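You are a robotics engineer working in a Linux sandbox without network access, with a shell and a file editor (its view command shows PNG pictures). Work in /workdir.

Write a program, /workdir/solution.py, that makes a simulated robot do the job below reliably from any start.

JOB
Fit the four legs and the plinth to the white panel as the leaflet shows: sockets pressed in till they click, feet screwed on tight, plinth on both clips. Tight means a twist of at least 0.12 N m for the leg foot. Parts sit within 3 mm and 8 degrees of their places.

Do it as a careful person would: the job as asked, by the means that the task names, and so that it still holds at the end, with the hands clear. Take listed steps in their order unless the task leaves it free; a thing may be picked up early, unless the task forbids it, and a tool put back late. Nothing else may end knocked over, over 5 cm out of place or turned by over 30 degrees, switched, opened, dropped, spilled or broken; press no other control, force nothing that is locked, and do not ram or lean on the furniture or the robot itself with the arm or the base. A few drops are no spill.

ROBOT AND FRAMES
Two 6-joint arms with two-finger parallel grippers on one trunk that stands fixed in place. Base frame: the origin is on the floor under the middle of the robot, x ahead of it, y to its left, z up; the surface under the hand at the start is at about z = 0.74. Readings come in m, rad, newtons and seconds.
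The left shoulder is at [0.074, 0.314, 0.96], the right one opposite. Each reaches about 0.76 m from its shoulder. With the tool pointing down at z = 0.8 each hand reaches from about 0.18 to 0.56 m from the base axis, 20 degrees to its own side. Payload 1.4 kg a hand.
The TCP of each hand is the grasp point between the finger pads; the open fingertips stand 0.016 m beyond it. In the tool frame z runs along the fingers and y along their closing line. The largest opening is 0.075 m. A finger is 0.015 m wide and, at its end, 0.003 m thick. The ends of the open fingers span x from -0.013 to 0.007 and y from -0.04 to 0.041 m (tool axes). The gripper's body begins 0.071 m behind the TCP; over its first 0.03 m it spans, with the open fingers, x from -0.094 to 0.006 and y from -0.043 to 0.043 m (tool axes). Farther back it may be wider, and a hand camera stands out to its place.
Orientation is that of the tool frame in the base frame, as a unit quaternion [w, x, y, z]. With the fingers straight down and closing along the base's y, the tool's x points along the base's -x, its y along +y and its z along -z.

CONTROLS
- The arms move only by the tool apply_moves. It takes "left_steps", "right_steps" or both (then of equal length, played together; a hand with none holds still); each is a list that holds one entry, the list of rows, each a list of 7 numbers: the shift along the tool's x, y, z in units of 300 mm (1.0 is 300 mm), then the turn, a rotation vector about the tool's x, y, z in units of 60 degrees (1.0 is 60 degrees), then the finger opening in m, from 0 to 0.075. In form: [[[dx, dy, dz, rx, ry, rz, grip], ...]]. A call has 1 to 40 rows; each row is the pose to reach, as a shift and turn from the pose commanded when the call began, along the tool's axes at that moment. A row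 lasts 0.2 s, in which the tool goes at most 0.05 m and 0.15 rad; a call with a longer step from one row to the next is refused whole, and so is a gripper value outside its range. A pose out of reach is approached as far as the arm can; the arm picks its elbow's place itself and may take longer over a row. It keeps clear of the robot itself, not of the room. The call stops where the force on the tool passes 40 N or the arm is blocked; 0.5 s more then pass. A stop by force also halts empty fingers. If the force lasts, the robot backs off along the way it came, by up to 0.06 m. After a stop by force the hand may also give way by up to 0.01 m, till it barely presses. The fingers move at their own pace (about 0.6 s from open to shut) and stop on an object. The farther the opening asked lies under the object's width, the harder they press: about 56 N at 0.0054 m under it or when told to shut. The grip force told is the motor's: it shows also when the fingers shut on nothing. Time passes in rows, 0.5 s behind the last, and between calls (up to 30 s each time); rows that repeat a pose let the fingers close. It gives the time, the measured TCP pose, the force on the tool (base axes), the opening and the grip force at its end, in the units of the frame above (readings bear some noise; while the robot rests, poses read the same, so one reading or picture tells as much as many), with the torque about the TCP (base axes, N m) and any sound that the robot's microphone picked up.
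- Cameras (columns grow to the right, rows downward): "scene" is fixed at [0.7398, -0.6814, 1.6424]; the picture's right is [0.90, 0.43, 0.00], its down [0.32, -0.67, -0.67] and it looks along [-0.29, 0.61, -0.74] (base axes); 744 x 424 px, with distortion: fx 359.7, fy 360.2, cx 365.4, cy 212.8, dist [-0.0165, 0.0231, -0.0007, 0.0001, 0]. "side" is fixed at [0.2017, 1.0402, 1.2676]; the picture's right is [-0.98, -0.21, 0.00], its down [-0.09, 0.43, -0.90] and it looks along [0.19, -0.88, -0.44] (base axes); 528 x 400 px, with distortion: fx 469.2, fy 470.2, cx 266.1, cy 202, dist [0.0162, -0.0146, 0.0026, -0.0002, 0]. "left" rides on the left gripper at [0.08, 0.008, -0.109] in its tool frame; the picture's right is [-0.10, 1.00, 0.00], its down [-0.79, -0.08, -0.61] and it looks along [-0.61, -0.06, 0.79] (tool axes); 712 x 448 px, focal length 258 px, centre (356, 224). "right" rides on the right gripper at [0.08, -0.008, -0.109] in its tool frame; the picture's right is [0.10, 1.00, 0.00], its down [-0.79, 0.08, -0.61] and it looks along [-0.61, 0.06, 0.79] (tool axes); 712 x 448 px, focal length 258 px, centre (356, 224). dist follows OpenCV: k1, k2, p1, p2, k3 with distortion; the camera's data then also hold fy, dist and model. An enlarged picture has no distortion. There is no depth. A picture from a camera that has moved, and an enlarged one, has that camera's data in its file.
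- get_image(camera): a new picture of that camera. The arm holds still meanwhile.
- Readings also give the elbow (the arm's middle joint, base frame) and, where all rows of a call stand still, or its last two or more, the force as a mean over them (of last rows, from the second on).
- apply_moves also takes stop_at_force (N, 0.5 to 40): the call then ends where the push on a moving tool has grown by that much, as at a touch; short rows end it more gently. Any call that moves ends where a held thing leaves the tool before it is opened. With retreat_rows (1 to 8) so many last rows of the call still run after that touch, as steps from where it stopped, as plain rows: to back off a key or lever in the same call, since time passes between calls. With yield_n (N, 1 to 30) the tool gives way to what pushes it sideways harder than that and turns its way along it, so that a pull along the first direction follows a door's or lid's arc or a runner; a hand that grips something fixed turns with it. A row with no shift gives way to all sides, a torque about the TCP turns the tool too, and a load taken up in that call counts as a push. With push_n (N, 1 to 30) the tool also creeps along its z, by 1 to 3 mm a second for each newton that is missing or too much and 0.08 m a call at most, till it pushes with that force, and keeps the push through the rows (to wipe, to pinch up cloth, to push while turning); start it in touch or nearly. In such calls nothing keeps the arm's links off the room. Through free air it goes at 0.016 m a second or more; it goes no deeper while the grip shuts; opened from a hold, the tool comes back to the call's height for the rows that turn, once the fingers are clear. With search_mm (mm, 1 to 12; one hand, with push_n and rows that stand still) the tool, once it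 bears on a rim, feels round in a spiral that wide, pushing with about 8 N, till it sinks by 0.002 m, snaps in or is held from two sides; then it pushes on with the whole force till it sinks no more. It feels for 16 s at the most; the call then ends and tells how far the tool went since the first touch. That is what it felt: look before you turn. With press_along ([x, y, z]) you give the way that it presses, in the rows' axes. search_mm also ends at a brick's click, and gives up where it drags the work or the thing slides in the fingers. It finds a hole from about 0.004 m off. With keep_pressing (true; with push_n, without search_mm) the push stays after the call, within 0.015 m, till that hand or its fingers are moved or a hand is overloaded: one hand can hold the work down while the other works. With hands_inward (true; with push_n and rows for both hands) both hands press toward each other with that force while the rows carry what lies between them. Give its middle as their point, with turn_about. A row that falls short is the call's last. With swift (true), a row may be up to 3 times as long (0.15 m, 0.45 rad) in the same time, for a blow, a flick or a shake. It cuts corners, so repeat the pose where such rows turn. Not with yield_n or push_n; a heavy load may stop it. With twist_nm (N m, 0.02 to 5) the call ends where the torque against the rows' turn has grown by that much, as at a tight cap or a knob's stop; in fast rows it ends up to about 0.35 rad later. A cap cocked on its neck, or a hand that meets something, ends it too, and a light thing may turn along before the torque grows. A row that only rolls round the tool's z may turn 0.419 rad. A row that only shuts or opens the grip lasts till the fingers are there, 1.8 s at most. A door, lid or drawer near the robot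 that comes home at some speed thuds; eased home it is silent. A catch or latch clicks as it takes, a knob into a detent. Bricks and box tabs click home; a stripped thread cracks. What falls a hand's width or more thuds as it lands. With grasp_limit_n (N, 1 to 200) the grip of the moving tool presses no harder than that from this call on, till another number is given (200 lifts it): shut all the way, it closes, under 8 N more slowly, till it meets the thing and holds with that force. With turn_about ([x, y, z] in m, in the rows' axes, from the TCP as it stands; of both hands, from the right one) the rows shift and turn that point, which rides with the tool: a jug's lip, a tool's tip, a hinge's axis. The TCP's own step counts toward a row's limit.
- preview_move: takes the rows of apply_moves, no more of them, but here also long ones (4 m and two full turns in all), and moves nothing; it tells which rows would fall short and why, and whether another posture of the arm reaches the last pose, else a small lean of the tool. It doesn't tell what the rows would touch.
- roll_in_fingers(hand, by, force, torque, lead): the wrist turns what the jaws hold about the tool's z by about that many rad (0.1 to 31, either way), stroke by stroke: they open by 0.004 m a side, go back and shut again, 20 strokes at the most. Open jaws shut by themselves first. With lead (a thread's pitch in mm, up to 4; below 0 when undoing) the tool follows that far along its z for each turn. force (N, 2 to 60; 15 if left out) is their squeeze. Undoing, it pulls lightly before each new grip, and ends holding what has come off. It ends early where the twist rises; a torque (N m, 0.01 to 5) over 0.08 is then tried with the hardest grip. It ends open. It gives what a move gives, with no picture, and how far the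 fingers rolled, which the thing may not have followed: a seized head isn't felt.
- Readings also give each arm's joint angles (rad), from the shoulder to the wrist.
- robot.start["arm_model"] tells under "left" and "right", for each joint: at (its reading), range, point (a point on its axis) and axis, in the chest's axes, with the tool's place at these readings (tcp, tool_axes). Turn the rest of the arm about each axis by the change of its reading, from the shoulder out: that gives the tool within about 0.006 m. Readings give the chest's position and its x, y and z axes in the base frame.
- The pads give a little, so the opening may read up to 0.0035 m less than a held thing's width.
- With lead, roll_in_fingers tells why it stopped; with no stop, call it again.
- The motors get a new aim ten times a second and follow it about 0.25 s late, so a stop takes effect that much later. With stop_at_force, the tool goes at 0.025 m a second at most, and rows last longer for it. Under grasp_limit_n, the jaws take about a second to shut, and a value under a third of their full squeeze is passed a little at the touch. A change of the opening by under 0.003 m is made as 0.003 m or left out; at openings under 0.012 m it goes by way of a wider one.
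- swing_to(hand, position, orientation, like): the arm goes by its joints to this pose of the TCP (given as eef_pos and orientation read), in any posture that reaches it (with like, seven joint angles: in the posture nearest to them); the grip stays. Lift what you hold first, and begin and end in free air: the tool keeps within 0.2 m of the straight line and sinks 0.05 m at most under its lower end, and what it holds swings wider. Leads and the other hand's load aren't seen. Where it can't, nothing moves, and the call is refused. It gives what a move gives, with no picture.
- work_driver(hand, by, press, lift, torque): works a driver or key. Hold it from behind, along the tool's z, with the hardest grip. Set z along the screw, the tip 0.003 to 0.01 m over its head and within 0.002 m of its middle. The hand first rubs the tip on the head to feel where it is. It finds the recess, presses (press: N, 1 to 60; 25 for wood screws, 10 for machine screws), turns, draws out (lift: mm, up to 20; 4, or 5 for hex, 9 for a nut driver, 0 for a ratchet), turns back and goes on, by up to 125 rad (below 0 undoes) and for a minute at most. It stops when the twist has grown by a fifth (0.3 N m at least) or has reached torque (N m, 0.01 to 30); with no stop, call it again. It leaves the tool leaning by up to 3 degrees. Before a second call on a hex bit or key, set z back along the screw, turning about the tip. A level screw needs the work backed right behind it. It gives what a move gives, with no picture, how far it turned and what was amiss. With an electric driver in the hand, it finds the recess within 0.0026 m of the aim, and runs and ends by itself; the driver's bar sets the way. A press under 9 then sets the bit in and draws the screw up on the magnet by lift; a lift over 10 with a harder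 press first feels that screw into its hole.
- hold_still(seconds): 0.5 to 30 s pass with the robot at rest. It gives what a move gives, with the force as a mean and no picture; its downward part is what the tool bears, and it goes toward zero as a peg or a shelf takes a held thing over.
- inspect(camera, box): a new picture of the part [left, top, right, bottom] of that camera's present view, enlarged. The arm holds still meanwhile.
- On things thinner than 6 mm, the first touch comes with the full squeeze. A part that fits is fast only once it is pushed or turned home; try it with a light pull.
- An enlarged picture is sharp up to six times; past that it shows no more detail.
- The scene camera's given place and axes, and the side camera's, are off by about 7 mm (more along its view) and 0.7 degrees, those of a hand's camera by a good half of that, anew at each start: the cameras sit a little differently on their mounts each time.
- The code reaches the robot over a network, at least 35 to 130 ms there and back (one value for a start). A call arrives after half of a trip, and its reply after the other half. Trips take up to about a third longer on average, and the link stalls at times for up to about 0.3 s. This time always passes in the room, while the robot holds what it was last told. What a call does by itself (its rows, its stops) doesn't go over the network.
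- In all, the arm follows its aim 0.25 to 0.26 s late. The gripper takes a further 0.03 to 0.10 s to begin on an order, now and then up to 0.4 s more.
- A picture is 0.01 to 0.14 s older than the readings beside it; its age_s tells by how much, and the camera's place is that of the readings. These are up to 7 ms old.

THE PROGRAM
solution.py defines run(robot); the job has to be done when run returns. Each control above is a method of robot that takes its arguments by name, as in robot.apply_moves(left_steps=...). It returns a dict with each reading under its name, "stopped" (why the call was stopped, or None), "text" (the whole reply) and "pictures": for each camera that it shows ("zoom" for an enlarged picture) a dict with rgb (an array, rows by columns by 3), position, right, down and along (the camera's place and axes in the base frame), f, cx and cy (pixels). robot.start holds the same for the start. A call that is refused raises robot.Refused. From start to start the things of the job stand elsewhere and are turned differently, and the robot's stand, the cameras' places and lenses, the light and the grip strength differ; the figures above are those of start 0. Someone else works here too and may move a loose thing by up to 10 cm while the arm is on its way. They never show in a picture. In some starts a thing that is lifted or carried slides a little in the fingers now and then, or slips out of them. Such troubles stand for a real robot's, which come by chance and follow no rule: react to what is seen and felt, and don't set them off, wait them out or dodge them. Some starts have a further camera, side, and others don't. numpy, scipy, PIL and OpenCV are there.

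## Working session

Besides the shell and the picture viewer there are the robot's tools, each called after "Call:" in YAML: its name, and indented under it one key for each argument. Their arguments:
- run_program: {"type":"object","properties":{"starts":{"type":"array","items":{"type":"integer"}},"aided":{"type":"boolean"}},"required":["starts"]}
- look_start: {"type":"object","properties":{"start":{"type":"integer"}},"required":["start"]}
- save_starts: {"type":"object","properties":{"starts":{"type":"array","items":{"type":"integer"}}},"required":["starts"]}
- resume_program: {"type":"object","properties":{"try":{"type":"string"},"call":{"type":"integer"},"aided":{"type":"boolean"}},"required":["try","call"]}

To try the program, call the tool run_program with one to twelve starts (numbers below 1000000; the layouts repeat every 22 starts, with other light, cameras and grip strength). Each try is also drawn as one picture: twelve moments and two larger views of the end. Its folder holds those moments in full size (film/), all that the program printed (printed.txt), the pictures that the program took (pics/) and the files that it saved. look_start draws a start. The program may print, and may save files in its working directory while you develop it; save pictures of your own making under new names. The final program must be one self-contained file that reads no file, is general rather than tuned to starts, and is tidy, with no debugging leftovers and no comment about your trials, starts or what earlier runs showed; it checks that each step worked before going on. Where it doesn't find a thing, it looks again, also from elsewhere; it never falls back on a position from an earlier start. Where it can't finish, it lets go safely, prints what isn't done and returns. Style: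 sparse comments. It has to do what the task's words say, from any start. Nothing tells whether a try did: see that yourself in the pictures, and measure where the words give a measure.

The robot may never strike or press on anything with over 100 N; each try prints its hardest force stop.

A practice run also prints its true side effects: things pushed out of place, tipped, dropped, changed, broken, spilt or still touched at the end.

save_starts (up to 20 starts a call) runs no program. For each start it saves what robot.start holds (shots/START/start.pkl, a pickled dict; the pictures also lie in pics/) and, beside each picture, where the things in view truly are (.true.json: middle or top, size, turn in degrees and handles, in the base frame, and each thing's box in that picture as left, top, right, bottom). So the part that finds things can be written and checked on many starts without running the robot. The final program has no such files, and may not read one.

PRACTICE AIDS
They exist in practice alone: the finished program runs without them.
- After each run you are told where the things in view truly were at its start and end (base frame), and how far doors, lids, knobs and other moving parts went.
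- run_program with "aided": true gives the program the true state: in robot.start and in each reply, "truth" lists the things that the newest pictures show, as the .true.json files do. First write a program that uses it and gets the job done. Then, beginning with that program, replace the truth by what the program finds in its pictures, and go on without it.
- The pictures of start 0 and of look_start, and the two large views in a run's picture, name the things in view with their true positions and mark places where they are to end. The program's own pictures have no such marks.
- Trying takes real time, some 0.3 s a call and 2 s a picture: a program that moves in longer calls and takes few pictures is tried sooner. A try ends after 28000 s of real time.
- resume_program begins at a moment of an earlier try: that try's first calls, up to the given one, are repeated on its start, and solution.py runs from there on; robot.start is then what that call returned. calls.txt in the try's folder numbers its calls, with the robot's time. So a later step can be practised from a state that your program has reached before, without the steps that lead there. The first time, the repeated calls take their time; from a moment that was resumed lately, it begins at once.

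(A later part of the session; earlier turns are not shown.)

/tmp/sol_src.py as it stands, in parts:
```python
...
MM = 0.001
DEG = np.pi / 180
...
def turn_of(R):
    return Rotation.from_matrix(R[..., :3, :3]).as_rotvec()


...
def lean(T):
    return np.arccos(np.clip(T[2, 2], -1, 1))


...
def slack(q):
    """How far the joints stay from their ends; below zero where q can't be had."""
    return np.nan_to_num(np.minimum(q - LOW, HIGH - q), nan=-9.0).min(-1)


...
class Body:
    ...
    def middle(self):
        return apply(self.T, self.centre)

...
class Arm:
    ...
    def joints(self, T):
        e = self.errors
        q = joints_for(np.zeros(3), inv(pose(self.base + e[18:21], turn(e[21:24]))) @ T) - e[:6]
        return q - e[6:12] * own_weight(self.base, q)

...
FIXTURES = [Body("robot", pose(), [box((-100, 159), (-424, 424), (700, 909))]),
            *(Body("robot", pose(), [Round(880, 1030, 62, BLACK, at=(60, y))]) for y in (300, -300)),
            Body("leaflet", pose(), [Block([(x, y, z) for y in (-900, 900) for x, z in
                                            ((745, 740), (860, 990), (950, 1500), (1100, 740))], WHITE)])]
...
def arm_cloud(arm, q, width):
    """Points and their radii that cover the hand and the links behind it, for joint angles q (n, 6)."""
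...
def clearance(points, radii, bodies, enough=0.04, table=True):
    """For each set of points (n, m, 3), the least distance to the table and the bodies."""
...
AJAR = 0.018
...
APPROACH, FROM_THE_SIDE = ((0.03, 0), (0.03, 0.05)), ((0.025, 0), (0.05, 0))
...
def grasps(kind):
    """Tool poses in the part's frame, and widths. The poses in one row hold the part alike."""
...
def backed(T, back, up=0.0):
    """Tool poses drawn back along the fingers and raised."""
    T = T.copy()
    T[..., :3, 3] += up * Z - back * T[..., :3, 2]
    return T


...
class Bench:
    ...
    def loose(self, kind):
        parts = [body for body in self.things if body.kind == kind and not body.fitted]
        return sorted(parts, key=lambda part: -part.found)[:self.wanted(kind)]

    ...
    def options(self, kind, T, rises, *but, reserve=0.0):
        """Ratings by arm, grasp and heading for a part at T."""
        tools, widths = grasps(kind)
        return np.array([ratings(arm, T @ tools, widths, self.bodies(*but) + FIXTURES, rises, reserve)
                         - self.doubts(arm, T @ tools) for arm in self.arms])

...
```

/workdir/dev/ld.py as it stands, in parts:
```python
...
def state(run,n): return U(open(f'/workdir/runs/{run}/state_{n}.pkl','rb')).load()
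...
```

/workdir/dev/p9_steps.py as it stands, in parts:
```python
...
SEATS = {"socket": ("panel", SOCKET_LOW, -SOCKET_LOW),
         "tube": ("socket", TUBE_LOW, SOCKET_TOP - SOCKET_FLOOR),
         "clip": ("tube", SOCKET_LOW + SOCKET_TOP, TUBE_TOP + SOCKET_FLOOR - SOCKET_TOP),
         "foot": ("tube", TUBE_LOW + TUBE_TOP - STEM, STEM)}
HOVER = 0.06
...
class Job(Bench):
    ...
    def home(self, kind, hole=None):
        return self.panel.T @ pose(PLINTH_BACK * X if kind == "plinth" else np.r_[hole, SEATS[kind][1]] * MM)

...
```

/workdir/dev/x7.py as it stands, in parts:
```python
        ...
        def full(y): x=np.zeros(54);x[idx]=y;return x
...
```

```bash
cd /workdir; cat dev/p7_grasp.py dev/ld.py dev/e9.py; cat dev/p3_vision.py
```

```text
# ---------------------------------------------------------------- choosing grasps

# Width between the fingers, height of the pinch on the part, and how far beyond the TCP the pinch lies (mm).
GRIPS = {"socket": (43, 30, 5), "tube": (34, 100, 0), "foot": (51, 38, 3), "clip": (42, 13, 9), "plinth": (16, 131, 4)}
FLAT = ("panel", "block", "high block", "robot")
AJAR = 0.018
# The last stations on the way to a grasp: back along the fingers, and up.
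APPROACH, FROM_THE_SIDE = ((0.03, 0), (0.03, 0.05)), ((0.025, 0), (0.05, 0))


@functools.cache
def grasps(kind):
    """Tool poses in the part's frame, and widths. The poses in one row hold the part alike."""
    width, height, beyond = GRIPS[kind]

    def row(tilt, headings, x=0.0, width=width, y=0.0):
        return np.array([pose(np.array([x, y, height]) * MM, pointing(heading * DEG, tilt * DEG))
                         @ pose(np.array([2, 0, -beyond]) * MM) for heading in headings]), width * MM

    if kind == "clip":
        rows = [row(tilt, [heading], *((6.75, 55.5) if abs(heading) == 90 else ()))
                for tilt in (-25, 0, 20, 35, 42, 50) for heading in range(-180, 180, 15)]
        rows += [row(tilt, [heading], 6.75, 55.5) for tilt in (-42, -50) for heading in (-90, 90)]
        rows += [row(-46, [heading]) for heading in (-180, -150, -135, -45, -30, 0, 30, 45, 135, 150)]
        rows += [(pose(CLIP_TOP * MM * Z, turn(X * np.pi)) @ tools, width) for tools, width in rows]
    elif kind == "plinth":
        rows = [row(tilt, [90 * sign], 8, y=-back * sign) for sign in (1, -1)
                for tilt, back in ((0, 0), (20, 0), (33, 0), (40, 14), (45, 20), (52, 30), (60, 34))]
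    else:
        rows = [row(tilt, range(0, 360, 10)) for tilt in [*range(-180, 180, 10), 15, 25, 35, 45, 55]]
    points = np.vstack([solid.skin(4 * MM) for solid in SHAPES[kind]])
    rows = [(tools, width) for tools, width in rows
            if Body("hand", tools[0], fingers(width + 2 * MM) + HOUSING + CAMERA_ARM).distance(points).min() > 0]
    return tuple(np.array(v) for v in zip(*rows))


def round_grasps(places, beyond):
    """Tool poses round a part's axis, 10 degrees apart: one row for each tilt and height."""
    return np.array([[pose(height * MM * Z, pointing(heading * DEG, tilt * DEG)) @ pose(np.array([2, 0, -beyond]) * MM)
                      for heading in range(0, 360, 10)] for tilt, height in places])


TUBE_HOLDS = round_grasps(itertools.product((-70, -62, -54, -46, 70), (60, 72, 84)), 7)
FOOT_TURNS = round_grasps([(tilt, 38) for tilt in (0, 8, 16, 24, 32, 40, 48, 56, 64, 72)], 4)


def backed(T, back, up=0.0):
    """Tool poses drawn back along the fingers and raised."""
    T = T.copy()
    T[..., :3, 3] += up * Z - back * T[..., :3, 2]
    return T


def ratings(arm, tools, widths, bodies, rises=(), reserve=0.0, approach=APPROACH):
    """How well the arm can come to each tool pose with open fingers, and rise from it; -inf where it can't."""
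    q = arm.joints(np.array([backed(tools, *way) for way in [(0, 0), *approach, *((0, up) for up in rises)]]))
    spare = slack(q).min(0)
    rating = np.full(spare.shape, -np.inf)
    able = (spare > 0.03) & (tools[..., 2, 2] < -0.3) & (q[..., 2].min(0) > LOW[2] + reserve)
    if able.any():
        q = q[:, able]
        cloud = arm_cloud(arm, q.reshape(-1, 6), np.tile(np.broadcast_to(widths, len(tools))[able.nonzero()[0]] + AJAR, len(q)))
        flat, loose = (clearance(*cloud, [body for body in bodies if (body.kind in FLAT) == low], enough, low)
                       .reshape(len(q), -1).min(0) for low, enough in ((True, 0.005), (False, 0.013)))
        ease = np.minimum(spare[able] / 0.25, 1) - np.arccos(-tools[able][:, 2, 2]) - abs(q[0, :, 4:]) @ [0.6, 0.15]
        rating[able] = np.where((flat > MM) & (loose > 2 * MM), 150 * loose + 100 * flat + ease, -np.inf)
    return rating
exec(open('/workdir/dev/tools.py').read())
def log(*a): print(*a)
def show(*a,**k): pass
class U(pickle.Unpickler):
    def persistent_load(s,i): return None if i[0]=='robot' else globals()[i[1]]
def state(run,n): return U(open(f'/workdir/runs/{run}/state_{n}.pkl','rb')).load()
def seen(path):
    v,b,o,extra=U(open('/workdir/runs/'+path,'rb')).load()
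    v.rgb=cv2.imdecode(v.rgb,1);return v,[Body(*x) for x in b],[Body(*x) for x in o],extra
def run2(robot):
    B=upgrade(restore(robot,'026_start3',382)[0])
    for hole in [(65,-100),(65,100)]:
        log('##### clip',hole);B.fit_clip(hole);truths(robot,B.home('clip',hole)[:3,3]);checkpoint(B,robot,'clip')
    for hole in [(65,-100),(65,100),(-95,-100),(-95,100)]:
        log('##### foot',hole);B.fit_foot(hole);truths(robot,B.home('clip',hole)[:3,3]);checkpoint(B,robot,'foot')
    for hole in [(65,-100),(65,100),(-95,-100),(-95,100)]:
        log('##### tighten',hole);B.tighten(hole);truths(robot,B.home('clip',hole)[:3,3]);checkpoint(B,robot,'tight')

# ---------------------------------------------------------------- pictures and model fitting

class View:
    """A picture, its camera's pose, and the bodies of the robot that hide a part of it."""

    def __init__(self, picture, T, hidden=()):
        self.rgb, self.T, self.hidden = np.asarray(picture["rgb"]), T, list(hidden)
        self.f, self.centre = picture["f"], np.array([picture["cx"], picture["cy"]]) - PIXEL_ORIGIN
        self.size = np.array(self.rgb.shape[1::-1])

    @property
    def eye(self):
        return self.T[:3, 3]

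    def covered(self, bodies):
        """The pixels in which the bodies lie."""
        mask = np.zeros(self.rgb.shape[:2], np.uint8)
        for body in bodies:
            for solid in body.solids:
                pixels, depth = self.project(apply(body.T, solid.skin(10 * MM)))
                if (depth > 0.01).sum() > 2:
                    cv2.fillConvexPoly(mask, cv2.convexHull(np.int32(8 * pixels[depth > 0.01])), 1, shift=3)
        return mask

    def uncovered(self, bodies=()):
        return 1 - cv2.dilate(self.covered(self.hidden + list(bodies)), np.ones((5, 5), np.uint8))

    def from_above(self, image, grid):
        """The image's values on a level grid of points; zero where the picture doesn't show them."""
        corner = np.array([grid[0, 1] - grid[0, 0], grid[1, 0] - grid[0, 0], grid[0, 0] - self.eye])
        lens = np.array([[self.f, 0, self.centre[0]], [0, self.f, self.centre[1]], [0, 0, 1]])
        values = cv2.warpPerspective(image, lens @ (corner @ self.T[:3, :3]).T, grid.shape[1::-1],
                                     flags=cv2.INTER_NEAREST | cv2.WARP_INVERSE_MAP)
        x, y, z = grid[:, :1, 0] - self.eye[0], grid[:1, :, 1] - self.eye[1], grid[0, 0, 2] - self.eye[2]
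        ahead = x * self.T[0, 2] + y * self.T[1, 2] + z * self.T[2, 2]
        values[(ahead < 0.03) | (x * x + y * y + z * z > 0.65 ** 2)] = 0
        return values

    def project(self, points):
        p = (np.asarray(points) - self.eye) @ self.T[:3, :3]
        return self.centre + self.f * p[..., :2] / np.maximum(p[..., 2:], 1e-3), p[..., 2]

    def rays(self, pixels):
        return unit(np.c_[(pixels - self.centre) / self.f, np.ones(len(pixels))]) @ self.T[:3, :3].T

    def inside(self, pixels, border=1):
        return ((pixels >= border) & (pixels < self.size - 1 - border)).all(-1)

    def shows(self, points, others=()):
        """Which points lie in the picture with nothing in front of them."""
        pixels, depth = self.project(points)
        front = trace(self.eye, unit(points - self.eye), self.hidden + list(others))[0]
        return self.inside(pixels) & (depth > 0.02) & (front > norm(points - self.eye))


PIXEL_ORIGIN = 0.5


def trace(eye, rays, bodies):
    """For each ray the distance to the first body, that body's number and its expected colour."""
    depth, owner, colour = np.full(len(rays), np.inf), np.full(len(rays), -1), np.tile(WOOD, (len(rays), 1))
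    for k, body in enumerate(bodies):
        to = body.middle - eye
        near = np.flatnonzero((to @ to - np.maximum(rays @ to, 0) ** 2) < body.radius ** 2 * 1.1)
        if not len(near):
            continue
        R = body.T[:3, :3]
        o, d = (eye - body.T[:3, 3]) @ R, rays[near] @ R
        for solid in body.solids:
            t, normal, light = solid.hit(o, d)
            first = t < depth[near]
            if first.any():
                up = np.clip(normal[first] @ R[2], -0.2, 1)[:, None]
                i = near[first]
                depth[i], owner[i] = t[first], k
                colour[i] = (solid.side + up * (solid.colour - solid.side)) * light[first, None]
    return depth, owner, colour


def expected_edges(body, view, others, step, outline, vague=False):
    """The body's edge points that should show: places, pixels, normals and colour steps across them.

    With vague, a faint outline has a step of zero, which stands for any step.
    """
    local_eye = apply(inv(body.T), view.eye)
    points, tangents = (np.vstack(v) for v in zip(*(s.edges(local_eye, step) for s in body.solids)))
    points, tangents = apply(body.T, points), tangents @ body.T[:3, :3].T
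    pixels, depth = view.project(points)
    keep = view.inside(pixels, 4) & (depth > 0.03)
    points, tangents, pixels, depth = points[keep], tangents[keep], pixels[keep], depth[keep]
    normals = unit(view.project(points + 1e-5 * tangents)[0] - pixels)[:, ::-1] * [1, -1]
    aside = normals * (0.12 * MM * view.f / depth)[:, None]
    bodies = [body] + list(others) + view.hidden
    far, owner, colour = trace(view.eye, view.rays(np.vstack([pixels - aside, pixels + aside])), bodies)
    far, owner, colour = far.reshape(2, -1), owner.reshape(2, -1), colour.reshape(2, -1, 3)
    behind = far - norm(points - view.eye)
    change = np.log(colour[1] + 10) - np.log(colour[0] + 10)
    faint = vague & (norm(change) < 0.8) & (behind.max(0) > 0.008)
    change[faint] = 0
    keep = (owner == 0).any(0) & (behind > -MM).any(0) & (owner <= len(others)).all(0)
    keep &= faint | (norm(change) > (0.8 if outline else 0.3))
    return points[keep], pixels[keep], normals[keep], change[keep]


def find_edges(view, pixels, normals, change, reach):
    """How far along its normal each expected edge lies in the picture, and how plain it is there."""
    pitch = max(0.5, reach / 20)
    s = np.arange(-int(reach / pitch) - 5, int(reach / pitch) + 6) * pitch
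    along = normals[:, ::-1] * [1, -1]
    profile = 0
    for side in (-1.0, 0.0, 1.0):
        at = ((pixels + side * along)[:, None] + s[:, None] * normals[:, None]).astype(np.float32)
        profile = profile + cv2.remap(view.rgb, at, None, cv2.INTER_LINEAR, borderMode=cv2.BORDER_REPLICATE) / 3.0
    level, faint = np.log(profile + 10), ~change.any(1, keepdims=True)
    steps = level[:, 6:] - level[:, :-6]
    rise = np.where(faint, norm(steps), (steps * unit(change)[:, None]).sum(2)) / np.where(faint, 0.7, norm(change)[:, None])
    peak = (rise[:, 1:-1] >= rise[:, :-2]) & (rise[:, 1:-1] >= rise[:, 2:])
    merit = np.minimum(rise[:, 1:-1], 0.5) * peak * (1 - 0.5 * (s[4:-4] / s[-4]) ** 2)
    best, rows = merit.argmax(1), np.arange(len(pixels))
    level = (profile * unit(np.where(faint, steps[rows, best + 1], change))[:, None]).sum(2)
    slope = (level[:, 2:] - level[:, :-2])[rows[:, None], best[:, None] + np.arange(7)]
    weight = np.maximum(slope - 0.5 * slope.max(1, keepdims=True), 0) + 1e-9
    offset = s[best + 4] + (weight * np.arange(-3, 4)).sum(1) / weight.sum(1) * pitch
    return offset, merit[rows, best]


def refine(body, views, doubt, others=(), reaches=(6, 3, 1.5, 1), play=0.01, step=2.5 * MM, vague=False):
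    """Fits the body's pose to its edges in the views, each of which may be off by about play (mm).

    doubt is the spread of the pose that the body has now (mm and degrees, world axes) or its 6 x 6 information.
    Returns the share of the expected edges that were found in place, their number and the fit's information.
    """
    prior, views, n = body.T.copy(), [copy.copy(view) for view in views], 2 * len(views)
    if np.ndim(doubt) == 1:
        doubt = np.diag((np.array(doubt) * np.repeat([MM, DEG], 3)) ** -2.0)
    doubt = block_diag(doubt, np.eye(n) / (play * MM) ** 2)
    found, count, information, slid = 0.0, 0, np.zeros((6, 6)), np.zeros(n)
    sizes = [view.f / norm(body.middle - view.eye) for view in views]
    for reach in reaches:
        rows = []
        for k, view in enumerate(views):
            points, pixels, normals, change = expected_edges(body, view, others, step, reach > 4, vague)
            if len(points):
                p = (points - view.eye) @ view.T[:3, :3]
                scale = view.f / p[:, 2]
                miss, merit = find_edges(view, pixels, normals, change, max(2.0, reach * MM * np.median(scale)))
                across = np.c_[normals, -(normals * p[:, :2]).sum(1) / p[:, 2]] * scale[:, None] @ view.T[:3, :3].T
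                J = np.c_[across, np.cross(points - body.T[:3, 3], across), normals * sizes[k] @ np.eye(2, n, 2 * k)]
                rows.append((J, miss, merit > 0.1, scale, (norm(change) > 0.8) | ~change.any(1)))
        if not rows:
            return 0.0, 0, information[:6, :6]
        J, miss, plain, scale, strong = (np.concatenate(v) for v in zip(*rows))
        noise = 0.3 + 0.12 * MM * scale
        d, pull = np.zeros(6 + n), doubt @ np.r_[gap(body.T, prior), -slid]
        for soft in (1.0, 0.7, 0.45, 0.3, 0.2, 0.2):
            width = np.maximum(noise * 1.5, soft * reach * MM * scale)
            weight = plain / (1 + ((miss - J @ d) / width) ** 2) ** 2 / (noise + width / 3) ** 2 / 4
            information = J.T @ (J * weight[:, None])
            d = np.linalg.solve(information + doubt, J.T @ (weight * miss) + pull)
        body.T, slid = nudged(body.T, d[:3], d[3:6]), slid + d[6:]
        for view, size, shift in zip(views, sizes, d[6:].reshape(-1, 2)):
            view.centre = view.centre + size * shift
        agree = plain & (abs(miss - J @ d) < 2.2 * noise)
        count, weight = int(agree.sum()), np.where(strong, 1, 0.15)
        found = agree @ weight / weight.sum()
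    return found, count, information[:6, :6]


def hinged(body, frame, spreads):
    """Information on the body's pose from spreads (mm, degrees) along and about a frame's axes."""
    lever = block_diag(frame[:3, :3].T, frame[:3, :3].T)
    lever[:3, 3:] = frame[:3, :3].T @ np.cross(frame[:3, 3] - body.T[:3, 3], np.eye(3))
    return lever.T @ np.diag((np.array(spreads) * np.repeat([MM, DEG], 3)) ** -2.0) @ lever
```

```bash
cd /workdir; cat dev/p6_find.py; cat dev/tools.py | head -30
```

```text
# ---------------------------------------------------------------- finding things

PANEL_TOP = TABLE + 0.018


def square_grid(x, y):
    return np.stack(np.meshgrid(x, y, [0.0], indexing="ij"), -1)[:, :, 0]


def table_grid(pitch):
    return square_grid(np.arange(0.13, 0.82, pitch), np.arange(-0.78, 0.78, pitch))


def best_match(grid, layers, shapes, half, yaws):
    """Scores and yaws of the best match at each grid point; shapes(x, y) gives one kernel for each layer."""
    pitch = grid[1, 0, 0] - grid[0, 0, 0]
    u = square_grid(*[np.arange(-int(half / pitch), int(half / pitch) + 1) * pitch] * 2)
    scores = np.array([sum(cv2.filter2D(layer.astype(np.float32), -1, kernel * 1.0, borderType=cv2.BORDER_CONSTANT)
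                           for layer, kernel in zip(layers, shapes(*np.moveaxis(u @ turn(Z * yaw), -1, 0)[:2])))
                       for yaw in yaws])
    return scores.max(0), np.asarray(yaws)[scores.argmax(0)]


def peaks(score, least, apart, most):
    tops = np.argwhere((score == ndimage.maximum_filter(score, 2 * apart + 1)) & (score > least))
    return sorted(map(tuple, tops), key=lambda at: -score[at])[:most]


def share(mask):
    return mask / mask.sum()


def spot_panel(view):
    """The panel's rough pose: a white rectangle with a blue stripe."""
    grid = table_grid(0.005) + Z * PANEL_TOP
    rgb, ok = view.from_above(view.rgb, grid).astype(float), view.from_above(view.uncovered(), grid) > 0
    white = (rgb.min(2) > 0.72 * np.percentile(rgb.min(2)[ok], 98)) & ok
    blue = (rgb[..., 2] > 1.25 * rgb[..., 0] + 5) & ok

    def shapes(x, y):
        out = np.maximum(abs(x) - 0.135, abs(y) - 0.15)
        return np.where(out < 0, 1, -1 * (out < 0.04)), 20 * ((abs(x - 0.128) < 0.006) & (abs(y) < 0.15))

    layers = np.where(white, 1.0, -0.5) * ok, cv2.GaussianBlur(blue * 1.0, (0, 0), 3)
    score, yaw = best_match(grid, layers, shapes, 0.24, np.arange(-30, 31, 3) * DEG)
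    at = np.unravel_index(score.argmax(), score.shape)
    return pose(grid[at], turn(Z * yaw[at]))


def sight_panel(arm, view, guess, rough):
    """Adds the panel, as this view shows it, to the arm's sightings."""
    seen = Body("panel", guess)
    reaches = ((30, 25, 18, 12) if rough else ()) + (12, 8, 5, 3, 2, 1.5)
    found, count, information = refine(seen, [view], [25, 25, 25, 5, 5, 5], reaches=reaches, step=7 * MM)
    if found < 0.55 or count < 45:
        return False
    lever = np.eye(6)
    lever[:3, 3:] = np.cross(seen.T[:3, 3] - view.eye, np.eye(3))
    spread = np.linalg.inv(information + np.eye(6)) + lever @ np.diag(np.repeat([4e-4, 8e-4], 3) ** 2) @ lever.T
    arm.sightings.append((view.q, view.way, inv(view.T) @ seen.T, np.linalg.cholesky(np.linalg.inv(spread)).T))
    return True


BARE, DARK, LEAFY = 1, 2, 3


def tones(view):
    """The picture against the bare table's colour: lightness, greyness, and a class for each pixel."""
    grid = square_grid(np.arange(0.27, 0.7, 0.01), np.arange(-0.6, 0.6, 0.01)) + Z * TABLE
    table = np.log(view.from_above(view.rgb * view.uncovered()[..., None], grid).reshape(-1, 3) + 8.0)
    wood = table[(table[:, 0] - table[:, 2] > 0.27) & (table[:, 0] - table[:, 1] < 0.33)]
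    wood = np.median(wood, 0) if len(wood) > 20 else np.log(WOOD * 0.8)
    r, g, b = np.moveaxis(np.log(view.rgb + np.float32(8)) - np.float32(wood), -1, 0)
    kind = np.where((g < -1.0) | (b - r > 0.28) & (g < 0.05), DARK, BARE)
    kind[(g - r > 0.12) & (2 * g - r - b > 0.02) & (g > -1.2)] = LEAFY
    return np.clip(np.stack([128 + 100 * g, 128 + 100 * (b - r), kind * view.uncovered()], -1), 0, 255).astype(np.uint8)


class Survey:
    """What a set of views shows on the table."""

    def __init__(self, views):
        self.views, self.tones = views, [tones(view) for view in views]

    def hide(self, bodies):
        for view, image in zip(self.views, self.tones):
            image[..., 2] *= view.uncovered(bodies)

    def gather(self, grid):
        return np.moveaxis([view.from_above(image, grid) for view, image in zip(self.views, self.tones)], -1, 0)

    def filled(self, grid, kind):
        """In what share of the views the points are of this class."""
        classes = self.gather(grid)[2]
        return (classes == kind).sum(0) / np.maximum((classes > 0).sum(0), 2.3)

    def surface(self, grid):
        """Mean lightness and greyness at the points, from the views in which no part hides them."""
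        light, grey, classes = self.gather(grid)
        bare = classes == BARE
        return [((layer - np.float32(128)) * bare).sum(0) / (bare.sum(0) + 0.3) / 100 for layer in (light, grey)]

    def classes_at(self, points):
        found = []
        for view, image in zip(self.views, self.tones):
            pixels, depth = view.project(points)
            ok = view.inside(pixels) & (depth > 0.03)
            u, v = np.where(ok[:, None], pixels + 0.5, 0).astype(int).T
            found.append(image[v, u, 2] * ok)
        return np.array(found)

    def best_for(self, body):
        """The numbers of the views that show the body best."""
        shown = (self.classes_at(apply(body.T, body.points[::max(1, len(body.points) // 24)])) > 0).mean(1)
        worth = shown ** 3 / norm(body.middle - [view.eye for view in self.views])
        return [i for i in np.argsort(-worth)[:4] if worth[i] > 0.3]

    def fitted(self, body, others, doubt, reaches=(8, 5, 3, 1.5)):
        """Fits the body to the views that show it best; gives the share of its edges that were found."""
        views = [self.views[i] for i in self.best_for(body)]
        near = [other for other in others if norm(other.middle - body.middle) < 0.2 + other.radius]
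        found, count, _ = refine(body, views, doubt, near, reaches, 1.0, 4 * MM)
        return found if count > 30 and len(views) > 1 else 0.0

    def blocks(self):
        grid = table_grid(0.004)
        light, grey = self.surface(grid + Z * (TABLE + 0.02))

        def shapes(x, y):
            out = np.maximum(abs(x), abs(y)) - 0.075
            return [share(out < 0) - share((out > 0) & (out < 0.016))]

        warm = np.clip(0.5 * light - grey, 0, 0.25) * (grey < 0.1)
        score, yaw = best_match(grid, [warm], shapes, 0.13, np.arange(-45, 45, 3) * DEG)
        tops = sorted(peaks(score, 0.08, 35, 2), key=lambda at: at[1])
        return [Body(kind, pose(grid[at] + Z * TABLE, turn(Z * yaw[at])))
                for kind, at in zip(("high block", "block"), tops)]

    def plinth(self, others):
        grid = table_grid(0.004)

        def shapes(x, y):
            out = np.maximum(abs(x) - 0.008, abs(y) - 0.15)
            return [share(out < 0) - 0.5 * share((out > 0.004) & (out < 0.025))]

        top = self.filled(grid + Z * (TABLE + 0.151), LEAFY) ** 2
        score, yaw = best_match(grid, [top], shapes, 0.18, np.arange(0, 180, 3) * DEG)
        for at in peaks(score, 0.2, 30, 2):
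            sides = []
            for flip in (0, np.pi):
                T = pose(grid[at] + Z * (TABLE + 0.008), turn(Z * (yaw[at] + flip))) @ pose(-8 * MM * X)
                body = Body("plinth", T)
                found = self.fitted(body, others, [15, 15, 6, 2, 2, 5], (15, 12, 8, 5, 3, 1.5))
                rails = apply(body.T, [(-7 * MM, y * MM, SLOT_HEIGHT * MM) for y in (-110, -90, 90, 110)])
                facing = [(view.eye - body.middle) @ body.T[:3, 0] < -0.1 for view in self.views]
                classes = self.classes_at(rails)[facing]
                sides.append(((classes == DARK).sum() / ((classes > 0).sum() + 4), found, body))
            _, found, body = max(sides, key=lambda side: side[0])
            if found > 0.3:
                return body
        return None

    def clips(self, others):
        grid, candidates = table_grid(0.002), []

        def shapes(x, y):
            r, tab = np.hypot(x, y), (x > 0.02) & (x < 0.035) & (abs(y) < np.where(x > 0.031, 0.009, 0.003))
            return [share((abs(r - 0.0195) < 0.002) | tab) - 0.5 * share((abs(r - 0.0265) < 0.002) & ~tab)
                    - 0.5 * share(abs(r - 0.013) < 0.002)]

        for level in (TABLE, PANEL_TOP + 0.002):
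            light, grey = self.surface(grid + Z * (level + CLIP_TOP * MM))
            pale = np.clip(light, -0.3, 0.6) + np.minimum(grey, 0.6 - grey)
            score, yaw = best_match(grid, [pale], shapes, 0.04, np.arange(0, 360, 12) * DEG)
            candidates += [(score[at], pose(grid[at] + Z * level, turn(Z * yaw[at])))
                           for at in peaks(score, 0.08, 12, 6)]
        fits = []
        for _, T in sorted(candidates, key=lambda c: -c[0])[:8]:
            body = Body("clip", T)
            fits.append((self.fitted(body, others, [5, 5, 3, 3, 3, 12], (4, 3, 2, 1.5)), body))
        return fits

    def dark_guesses(self):
        """Resting poses that fill the space which is dark in all views, likeliest first."""
        pitch = 0.006
        grid, guesses = table_grid(pitch), []
        hull = [self.filled(grid + Z * (TABLE + z), DARK) ** 3 for z in np.arange(0.003, 0.165, pitch)]
        hull = np.pad(np.float32(hull), ((0, 4), (16, 16), (16, 16)))
        for kind in ("socket", "tube", "foot"):
            poses = resting_poses(kind)
            scores = np.zeros((len(poses), *grid.shape[:2]), np.float32)
            for T, score in zip(poses, scores):
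                for points, sign in zip(inside_and_outside(kind), (1, -1)):
                    cells = np.round(apply(T, points) / pitch - [-16, -16, 0.5]).astype(int)
                    cells = cells[cells[:, 2] >= 0]
                    score += sign / len(cells) * sum(hull[k, i:i + len(score), j:j + score.shape[1]]
                                                     for i, j, k in cells)
            for i, j in peaks(scores.max(0), 0.22, 5, 14):
                near = np.s_[max(i - 2, 0):i + 3, max(j - 2, 0):j + 3]
                for T, score in zip(poses, scores):
                    weight = np.exp(40 * score[near])[..., None]
                    at = (grid[near] * weight).sum((0, 1)) / weight.sum() + Z * TABLE
                    if score[near].max() > 0.6 * scores[:, i, j].max():
                        guesses.append((score[near].max() + 0.2 * (lean(T) < 0.1), kind, nudged(T, at)))
        return [guess[1:] for guess in sorted(guesses, key=lambda guess: -guess[0])]

    def dark_parts(self, others):
        fits = []
        for kind, T in self.dark_guesses():
            body = Body(kind, T)
            tried = [found for found, old in fits if norm(old.middle - body.middle) < 0.025]
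            taken = any(found > 0.68 and old.distance(body.middle) < 0.015 for found, old in fits)
            if not taken and len(tried) < 50 and len(fits) < 400:
                fits.append((self.fitted(body, others, [8, 8, 4, 12, 12, 12]), body))
        return fits

    def overlap(self, body, ground):
        """The dark and the bare area that the body covers in a mean view, in square metres."""
        sunk = any(under.distance(apply(body.T, 8 * MM * Z)) < 0 for under in ground)
        body = Body(body.kind, body.T, body.solids[sunk:])
        areas, seen = np.zeros(4), 0.01
        for i in self.best_for(body):
            view = self.views[i]
            inner = cv2.erode(view.covered([body]), np.ones((3, 3), np.uint8))
            counts, depth = np.bincount(self.tones[i][..., 2][inner > 0], minlength=4), view.project(body.middle)[1]
            areas += counts * (depth / view.f) ** 2 * depth / norm(body.middle - view.eye)
            seen += counts[1:].sum() / max(counts.sum(), 1)
        return areas[DARK] / seen, areas[BARE] / seen

    def parts(self, ground, fixed):
        """The loose parts on the table or the ground bodies, apart from the fixed ones."""
        self.hide(fixed)
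        parts, ranked = [], []
        for found, body in self.dark_parts(ground + fixed):
            if found > 0.4:
                dark, bare = self.overlap(body, ground)
                ranked.append((max(dark - bare, 0) * found ** 2, body, dark > 2.3 * bare))
        ranked += [(found * 1e-7, body, found > 0.5) for found, body in self.clips(ground + fixed)]
        for _, body, likely in sorted(ranked, key=lambda entry: -entry[0]):
            points = apply(body.T, inside_and_outside(body.kind)[0])
            if likely and all((other.distance(points) < 0).mean() < 0.1 for other in fixed + parts):
                body.found = self.fitted(body, ground + fixed + parts, [4, 4, 4, 6, 6, 6], (3, 1.5))
                if body.found > 0.4:
                    parts.append(body)
        return parts


RESTING_LEANS = {"socket": (0, 27, 103, 180), "tube": (0, 90), "foot": (0, 61, 90, 180), "clip": (0,)}


def resting(kind, tilt, heading):
    """The pose of a part that rests on the plane z = 0, with its middle over the origin."""
    body = Body(kind, pose(R=turn(Z * heading) @ turn(Y * tilt)))
    return nudged(body.T, -np.r_[body.middle[:2], apply(body.T, body.points)[:, 2].min()])


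@functools.cache
def resting_poses(kind):
    poses = []
    for tilt in RESTING_LEANS[kind]:
        levels = (0, 0.007, 0.018) if tilt == 0 else (0, 0.018) if tilt > 20 else (0,)
        for level, heading in itertools.product(levels, range(0, 360, 30 if tilt % 180 else 360)):
            poses.append(nudged(resting(kind, tilt * DEG, heading * DEG), Z * level))
    return poses


@functools.cache
def inside_and_outside(kind):
    body = Body(kind, pose())
    points = np.random.default_rng(0).uniform(body.points.min(0) - 0.014, body.points.max(0) + 0.014, (3000, 3))
    distance = body.distance(points)
    return points[distance < -MM][:60], points[(distance > 0.006) & (distance < 0.014)][:80]
import glob,json,pickle,sys,time
import numpy as np,cv2
src=''.join(open(f).read() for f in sorted(glob.glob('/workdir/dev/p[0-9]*.py')))
exec(compile(src,'sol','exec'))
open('/tmp/sol_src.py','w').write(src)
np.set_printoptions(precision=4,suppress=True,linewidth=170)
def load_view(png):
    j=json.load(open(png[:-4]+'.json'));j['rgb']=np.ascontiguousarray(cv2.imread(png)[:,:,::-1])
    return View(j,pose(j['position'],Rotation.from_matrix(np.array([j['right'],j['down'],j['along']]).T).as_matrix()))
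def draw(view,bodies,others=(),scale=1,im=None,gain=1.0,col=(0,255,0)):
    if im is None: im=cv2.resize(np.clip(255*(view.rgb[:,:,::-1]/255.)**(1/gain),0,255).astype('uint8'),None,fx=scale,fy=scale,interpolation=cv2.INTER_CUBIC)
    for b in bodies:
        _,px,_,_=expected_edges(b,view,[o for o in list(bodies)+list(others) if o is not b],1.5*MM,False)
        for u in px: cv2.circle(im,tuple(np.round(((u+.5)*scale-.5)*16).astype(int)),10,col,-1,cv2.LINE_AA,4)
    return im
def grid(ims,cols,out='/tmp/a.png'):
    h=max(i.shape[0] for i in ims);w=max(i.shape[1] for i in ims)
    ims=[cv2.copyMakeBorder(i,0,h-i.shape[0],0,w-i.shape[1],0) for i in ims]
    while len(ims)%cols: ims.append(ims[0]*0)
    cv2.imwrite(out,np.vstack([np.hstack(ims[i:i+cols]) for i in range(0,len(ims),cols)]))

import os
def load_survey(s,run='017'):
    d=pickle.load(open(f'/workdir/runs/{run}_start{s}/survey.pkl','rb'));V={}
    for side in('left','right'):
        V[side]=[View(v,v['T'],[Body('hand',v['tool'],fingers(.075,1.5)),Body('hand',v['tool'],HOUSING)]) for v in d[side]['views']]
    return d,V
def truth(s):
    th={}
    for f in glob.glob(f'/workdir/shots/{s%22}/pics/*.true.json'):
```

```bash
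cd /workdir/dev; cat > x28.py <<'E'
exec(open('ld.py').read())
B,_=state('036_start3',429)
B.__class__=Job
for b in B.things: print(b.kind,b.fitted,b.middle.round(3),round(lean(b.T)/DEG), round(turn_of(b.T)[2]/DEG))
kind='clip';hole=(65,100)
slide = SEATS[kind][2] * MM
rises = (slide / 2, slide + 0.01, slide + HOVER)
end = B.options(kind, B.home(kind, hole), rises, reserve=0.3).max(2)
part=B.loose(kind)[0]
start=B.options(kind, part.T, (0.035,), part).max(2)
tools,w=grasps(kind)
for s in (0,1):
  print('arm',s)
  for k in range(len(tools)):
    if np.isfinite(end[s,k]) or np.isfinite(start[s,k]):
        T=tools[k,0]; print(k,'tilt %.0f'%(np.arccos(-T[2,2])/DEG),'head %.0f'%(np.arctan2(-T[0,1],T[1,1])/DEG),'z',T[:3,2].round(2),'end %.2f start %.2f'%(end[s,k],start[s,k]))
E
python3 x28.py | head -120
```

```text
panel False [0.459 0.101 0.749] 0 0
plinth False [ 0.496 -0.307  0.82 ] 1 -95
rest False [ 0.495 -0.31   0.757] 1 -95
high block False [ 0.466 -0.168  0.752] 0 0
block False [0.402 0.368 0.749] 0 0
tube True [0.364 0.002 0.826] 0 0
tube True [0.364 0.202 0.826] 0 0
tube True [0.527 0.001 0.825] 1 0
socket True [0.366 0.001 0.768] 1 0
tube True [0.524 0.201 0.826] 0 0
socket True [0.526 0.201 0.768] 1 0
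socket True [0.366 0.202 0.768] 0 0
socket True [0.528 0.003 0.768] 0 0
foot False [ 0.545 -0.412  0.76 ] 2 0
foot False [ 0.638 -0.114  0.759] 0 0
foot False [ 0.337 -0.211  0.761] 2 0
foot False [ 0.338 -0.124  0.762] 2 0
tube False [0.485 0.763 0.753] 90 -1
clip True [0.535 0.    0.797] 0 1
clip False [0.625 0.425 0.745] 0 92
arm 0
4 tilt 25 head -120 z [ 0.21  0.37 -0.91] end 0.95 start -inf
39 tilt 20 head -60 z [ 0.17 -0.3  -0.94] end 1.48 start -inf
40 tilt 20 head -45 z [ 0.24 -0.24 -0.94] end 2.02 start -inf
41 tilt 20 head -30 z [ 0.3  -0.17 -0.94] end 2.42 start -inf
42 tilt 20 head -15 z [ 0.33 -0.09 -0.94] end 2.14 start -inf
43 tilt 20 head -0 z [ 0.34  0.   -0.94] end 1.86 start -inf
44 tilt 20 head 15 z [ 0.33  0.09 -0.94] end 1.85 start -inf
45 tilt 20 head 30 z [ 0.3   0.17 -0.94] end 1.89 start -inf
57 tilt 35 head -60 z [ 0.29 -0.5  -0.82] end 1.63 start -inf
58 tilt 35 head -45 z [ 0.41 -0.41 -0.82] end 1.79 start -inf
59 tilt 35 head -30 z [ 0.5  -0.29 -0.82] end 1.97 start -inf
60 tilt 35 head -15 z [ 0.55 -0.15 -0.82] end 1.55 start -inf
62 tilt 35 head 15 z [ 0.55  0.15 -0.82] end 1.35 start -inf
63 tilt 35 head 30 z [ 0.5   0.29 -0.82] end 1.86 start -inf
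64 tilt 35 head 45 z [ 0.41  0.41 -0.82] end 1.69 start -inf
75 tilt 42 head -60 z [ 0.33 -0.58 -0.74] end 1.41 start -inf
76 tilt 42 head -45 z [ 0.47 -0.47 -0.74] end 1.58 start -inf
77 tilt 42 head -30 z [ 0.58 -0.33 -0.74] end 1.78 start -inf
78 tilt 42 head -15 z [ 0.65 -0.17 -0.74] end 1.41 start -inf
80 tilt 42 head 15 z [ 0.65  0.17 -0.74] end 1.16 start -inf
81 tilt 42 head 30 z [ 0.58  0.33 -0.74] end 1.64 start -inf
82 tilt 42 head 45 z [ 0.47  0.47 -0.74] end 1.46 start -inf
83 tilt 42 head 60 z [ 0.33  0.58 -0.74] end 0.55 start -inf
92 tilt 50 head -60 z [ 0.38 -0.66 -0.64] end 1.18 start -inf
93 tilt 50 head -45 z [ 0.54 -0.54 -0.64] end 1.36 start -inf
94 tilt 50 head -30 z [ 0.66 -0.38 -0.64] end 1.58 start -inf
95 tilt 50 head -15 z [ 0.74 -0.2  -0.64] end 1.26 start -inf
97 tilt 50 head 15 z [ 0.74  0.2  -0.64] end 0.98 start -inf
98 tilt 50 head 30 z [ 0.66  0.38 -0.64] end 1.41 start -inf
99 tilt 50 head 45 z [ 0.54  0.54 -0.64] end 1.21 start -inf
100 tilt 50 head 60 z [ 0.38  0.66 -0.64] end 0.49 start -inf
arm 1
```

```bash
cd /workdir/dev; cat > x28.py <<'E'
exec(open('ld.py').read())
B,_=state('036_start3',429)
B.__class__=Job
kind='clip'
part=B.loose(kind)[0]
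print(part.T)
tools,w=grasps(kind)
arm=B.arms[0]
T=part.T@tools
bodies=B.bodies(part)+FIXTURES
q = arm.joints(np.array([backed(T, *way) for way in [(0, 0), *APPROACH, (0,.035)]]))
sp=slack(q).min(0)
for k in range(len(tools)):
    if sp[k,0]>-0.1:
        t=tools[k,0]
        cloud=arm_cloud(arm,q[:,k,0],np.full(4,w[k]+AJAR))
        print(k,'tilt %.0f'%(np.arccos(-t[2,2])/DEG),'head %.0f'%(np.arctan2(-t[0,1],t[1,1])/DEG),'sp %.2f'%sp[k,0],q[0,k,0].round(2),{b.kind:round(float(clearance(*cloud,[b],0.04,False).min()*1e3),1) for b in bodies if clearance(*cloud,[b],0.04,False).min()<0.02},round(clearance(*cloud,[],0.04,True).min()*1e3,1))
E
python3 x28.py | head -70; cat ../runs/036_start3/log.txt | head -40
```

```text
[[-0.0285 -0.9996  0.0051  0.6256]
 [ 0.9996 -0.0285 -0.0042  0.4179]
 [ 0.0044  0.0049  1.      0.7374]
 [ 0.      0.      0.      1.    ]]
55 tilt 35 head -135 sp 0.28 [ 0.3   1.28 -0.84 -0.76 -0.53 -0.97] {} -0.5
56 tilt 35 head -90 sp 0.80 [ 0.24  1.05 -0.34 -1.3  -0.12 -0.17] {} -0.6
57 tilt 35 head -60 sp 0.77 [ 0.16  1.06 -0.37 -1.26  0.22  0.33] {} -0.7
58 tilt 35 head -45 sp 0.65 [ 0.13  1.11 -0.49 -1.11  0.37  0.59] {} -0.7
59 tilt 35 head -30 sp 0.41 [ 0.11  1.22 -0.72 -0.87  0.49  0.87] {} -0.7
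73 tilt 42 head -135 sp 0.49 [ 0.34  1.2  -0.65 -0.94 -0.64 -0.96] {} -0.8
74 tilt 42 head -90 sp 0.92 [ 0.25  0.98 -0.14 -1.56 -0.15 -0.16] {'block': 5.4} -1.0
75 tilt 42 head -60 sp 0.90 [ 0.15  1.   -0.17 -1.51  0.26  0.31] {'block': 5.3} -1.0
76 tilt 42 head -45 sp 0.85 [ 0.11  1.05 -0.3  -1.34  0.45  0.57] {} -1.0
77 tilt 42 head -30 sp 0.61 [ 0.08  1.15 -0.53 -1.07  0.59  0.86] {'panel': 15.6} -1.0
78 tilt 42 head -15 sp 0.01 [ 0.06  1.38 -1.01 -0.61  0.69  1.19] {'panel': 13.5} -1.0
91 tilt 50 head -90 sp 0.95 [ 0.26  0.95  0.04 -1.84 -0.18 -0.15] {'block': -8.8} -1.1
92 tilt 50 head -60 sp 0.94 [ 0.13  0.96  0.   -1.78  0.32  0.28] {'block': -2.6} -1.2
93 tilt 50 head -45 sp 0.84 [ 0.08  1.01 -0.13 -1.6   0.53  0.53] {'panel': 16.1, 'block': 9.5} -1.2
94 tilt 50 head -30 sp 0.67 [ 0.04  1.11 -0.37 -1.28  0.71  0.82] {'panel': 2.1, 'socket': 15.1} -1.2
95 tilt 50 head -15 sp 0.27 [ 0.02  1.32 -0.84 -0.77  0.83  1.19] {'panel': 1.9} -1.2
##### clip (65, -100)
plan clip value 1.59 left [0.5382 0.408  0.7463] lean 1 tilt 0 [0.3573 0.1017 0.758 ]
relook clip 0.97 130 [-0.7 -0.1  2.2 -3.7 -0.8  0.6]
grasp miss [ 0.5  1.2  0.2  3.9  0.1 -0.6] width 0.0411 0.042
hold 0.77 183 [ -1.9   0.6  -3.4  -9.7  -4.3 -11.8]
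hold 0.76 181 [ -1.9   0.6  -3.5 -12.6  -4.5 -12.6]
hold 0.74 176 [-0.1  0.1  0.1 -2.6 -2.   0.1]
hold 0.74 178 [-0.1  0.1  0.1 -3.1 -2.5 -0.1]
set down [-1.2162  3.7835 -0.2803]
relook clip 0.78 110 [-0.2  0.1  0.4 -9.9 -6.1  6.5]
plan clip value 2.75 right [0.3627 0.1056 0.7661] lean 0 tilt 35 None
relook clip 0.86 124 [ 1.8 -0.3 -0.1  1.9 -1.4 -4.2]
grasp miss [ 1.7  0.9  2.1  2.1 -4.  -2.9] width 0.0407 0.042
hold 0.73 149 [ 3.1 -1.1 -0.   1.1 -0.  -0.8]
hold 0.74 150 [ 3.1 -1.1 -0.1  0.6  0.3 -1.4]
hold 0.54 109 [ 0.6  0.1 -1.6  0.5 -6.1 17.5]
hold 0.49 99 [  0.3   0.   -1.3  -5.  -15.3  -4.8]
seat tube 0.75 132 [ 3.6 -0.3 -1.1  7.2 -9.4  0. ]
seat tube 0.83 109 [-0.6 -0.3 -0.1  0.3 -1.9 -0. ]
trim [-0.1008 -0.1845] 7.654447368084849
  poke [-4.4 -0.9  0.3]
  drag [ 0.  -1.1 -0.5] [-6.6 -5.   0.4]
  drag [ 1.6 -0.2 -1.2] [-1.4  0.   5.2]
  drag [ 4.6 -2.3 -1. ] [6.8 4.1 7.1]
  drag [ 6.9 -2.  -1.6] [ 0.6 -0.3  5.1]
  drag [ 9.1 -2.2 -1.7] [3.  1.5 5.4]
  drag [10.8 -1.6 -1.8] [6.4 4.2 7.5]
  drag [14.1 -0.9 -5.8] [7.4 5.3 5.4]
  sink [  7.2  -1.  -19.5] [ 4.7  1.4 -0.5]
  slid [-0.5  0.7 12.1] [-2.4 -2.2  5.2]
  press [-0.8  0.5 11. ] [-5.7 -5.9  7. ]
  press [-1.   0.4 10.8] [0.5 1.2 9.5]
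  press [-1.5  0.4 10.1] [-2.8 -2.1 10.7]
relook clip 0.66 63 [ 4.1 -1.2 -0.1  0.9  3.4 23.6]
   T  leg tube [0.525, -0.001, 0.825] y-96 t0 | plinth clip [0.532, 0.0, 0.796] y-87 t0 | leg socket [0.525, -0.001, 0.768] y-65 t0
== checkpoint 429 clip
##### clip (65, 100)
```

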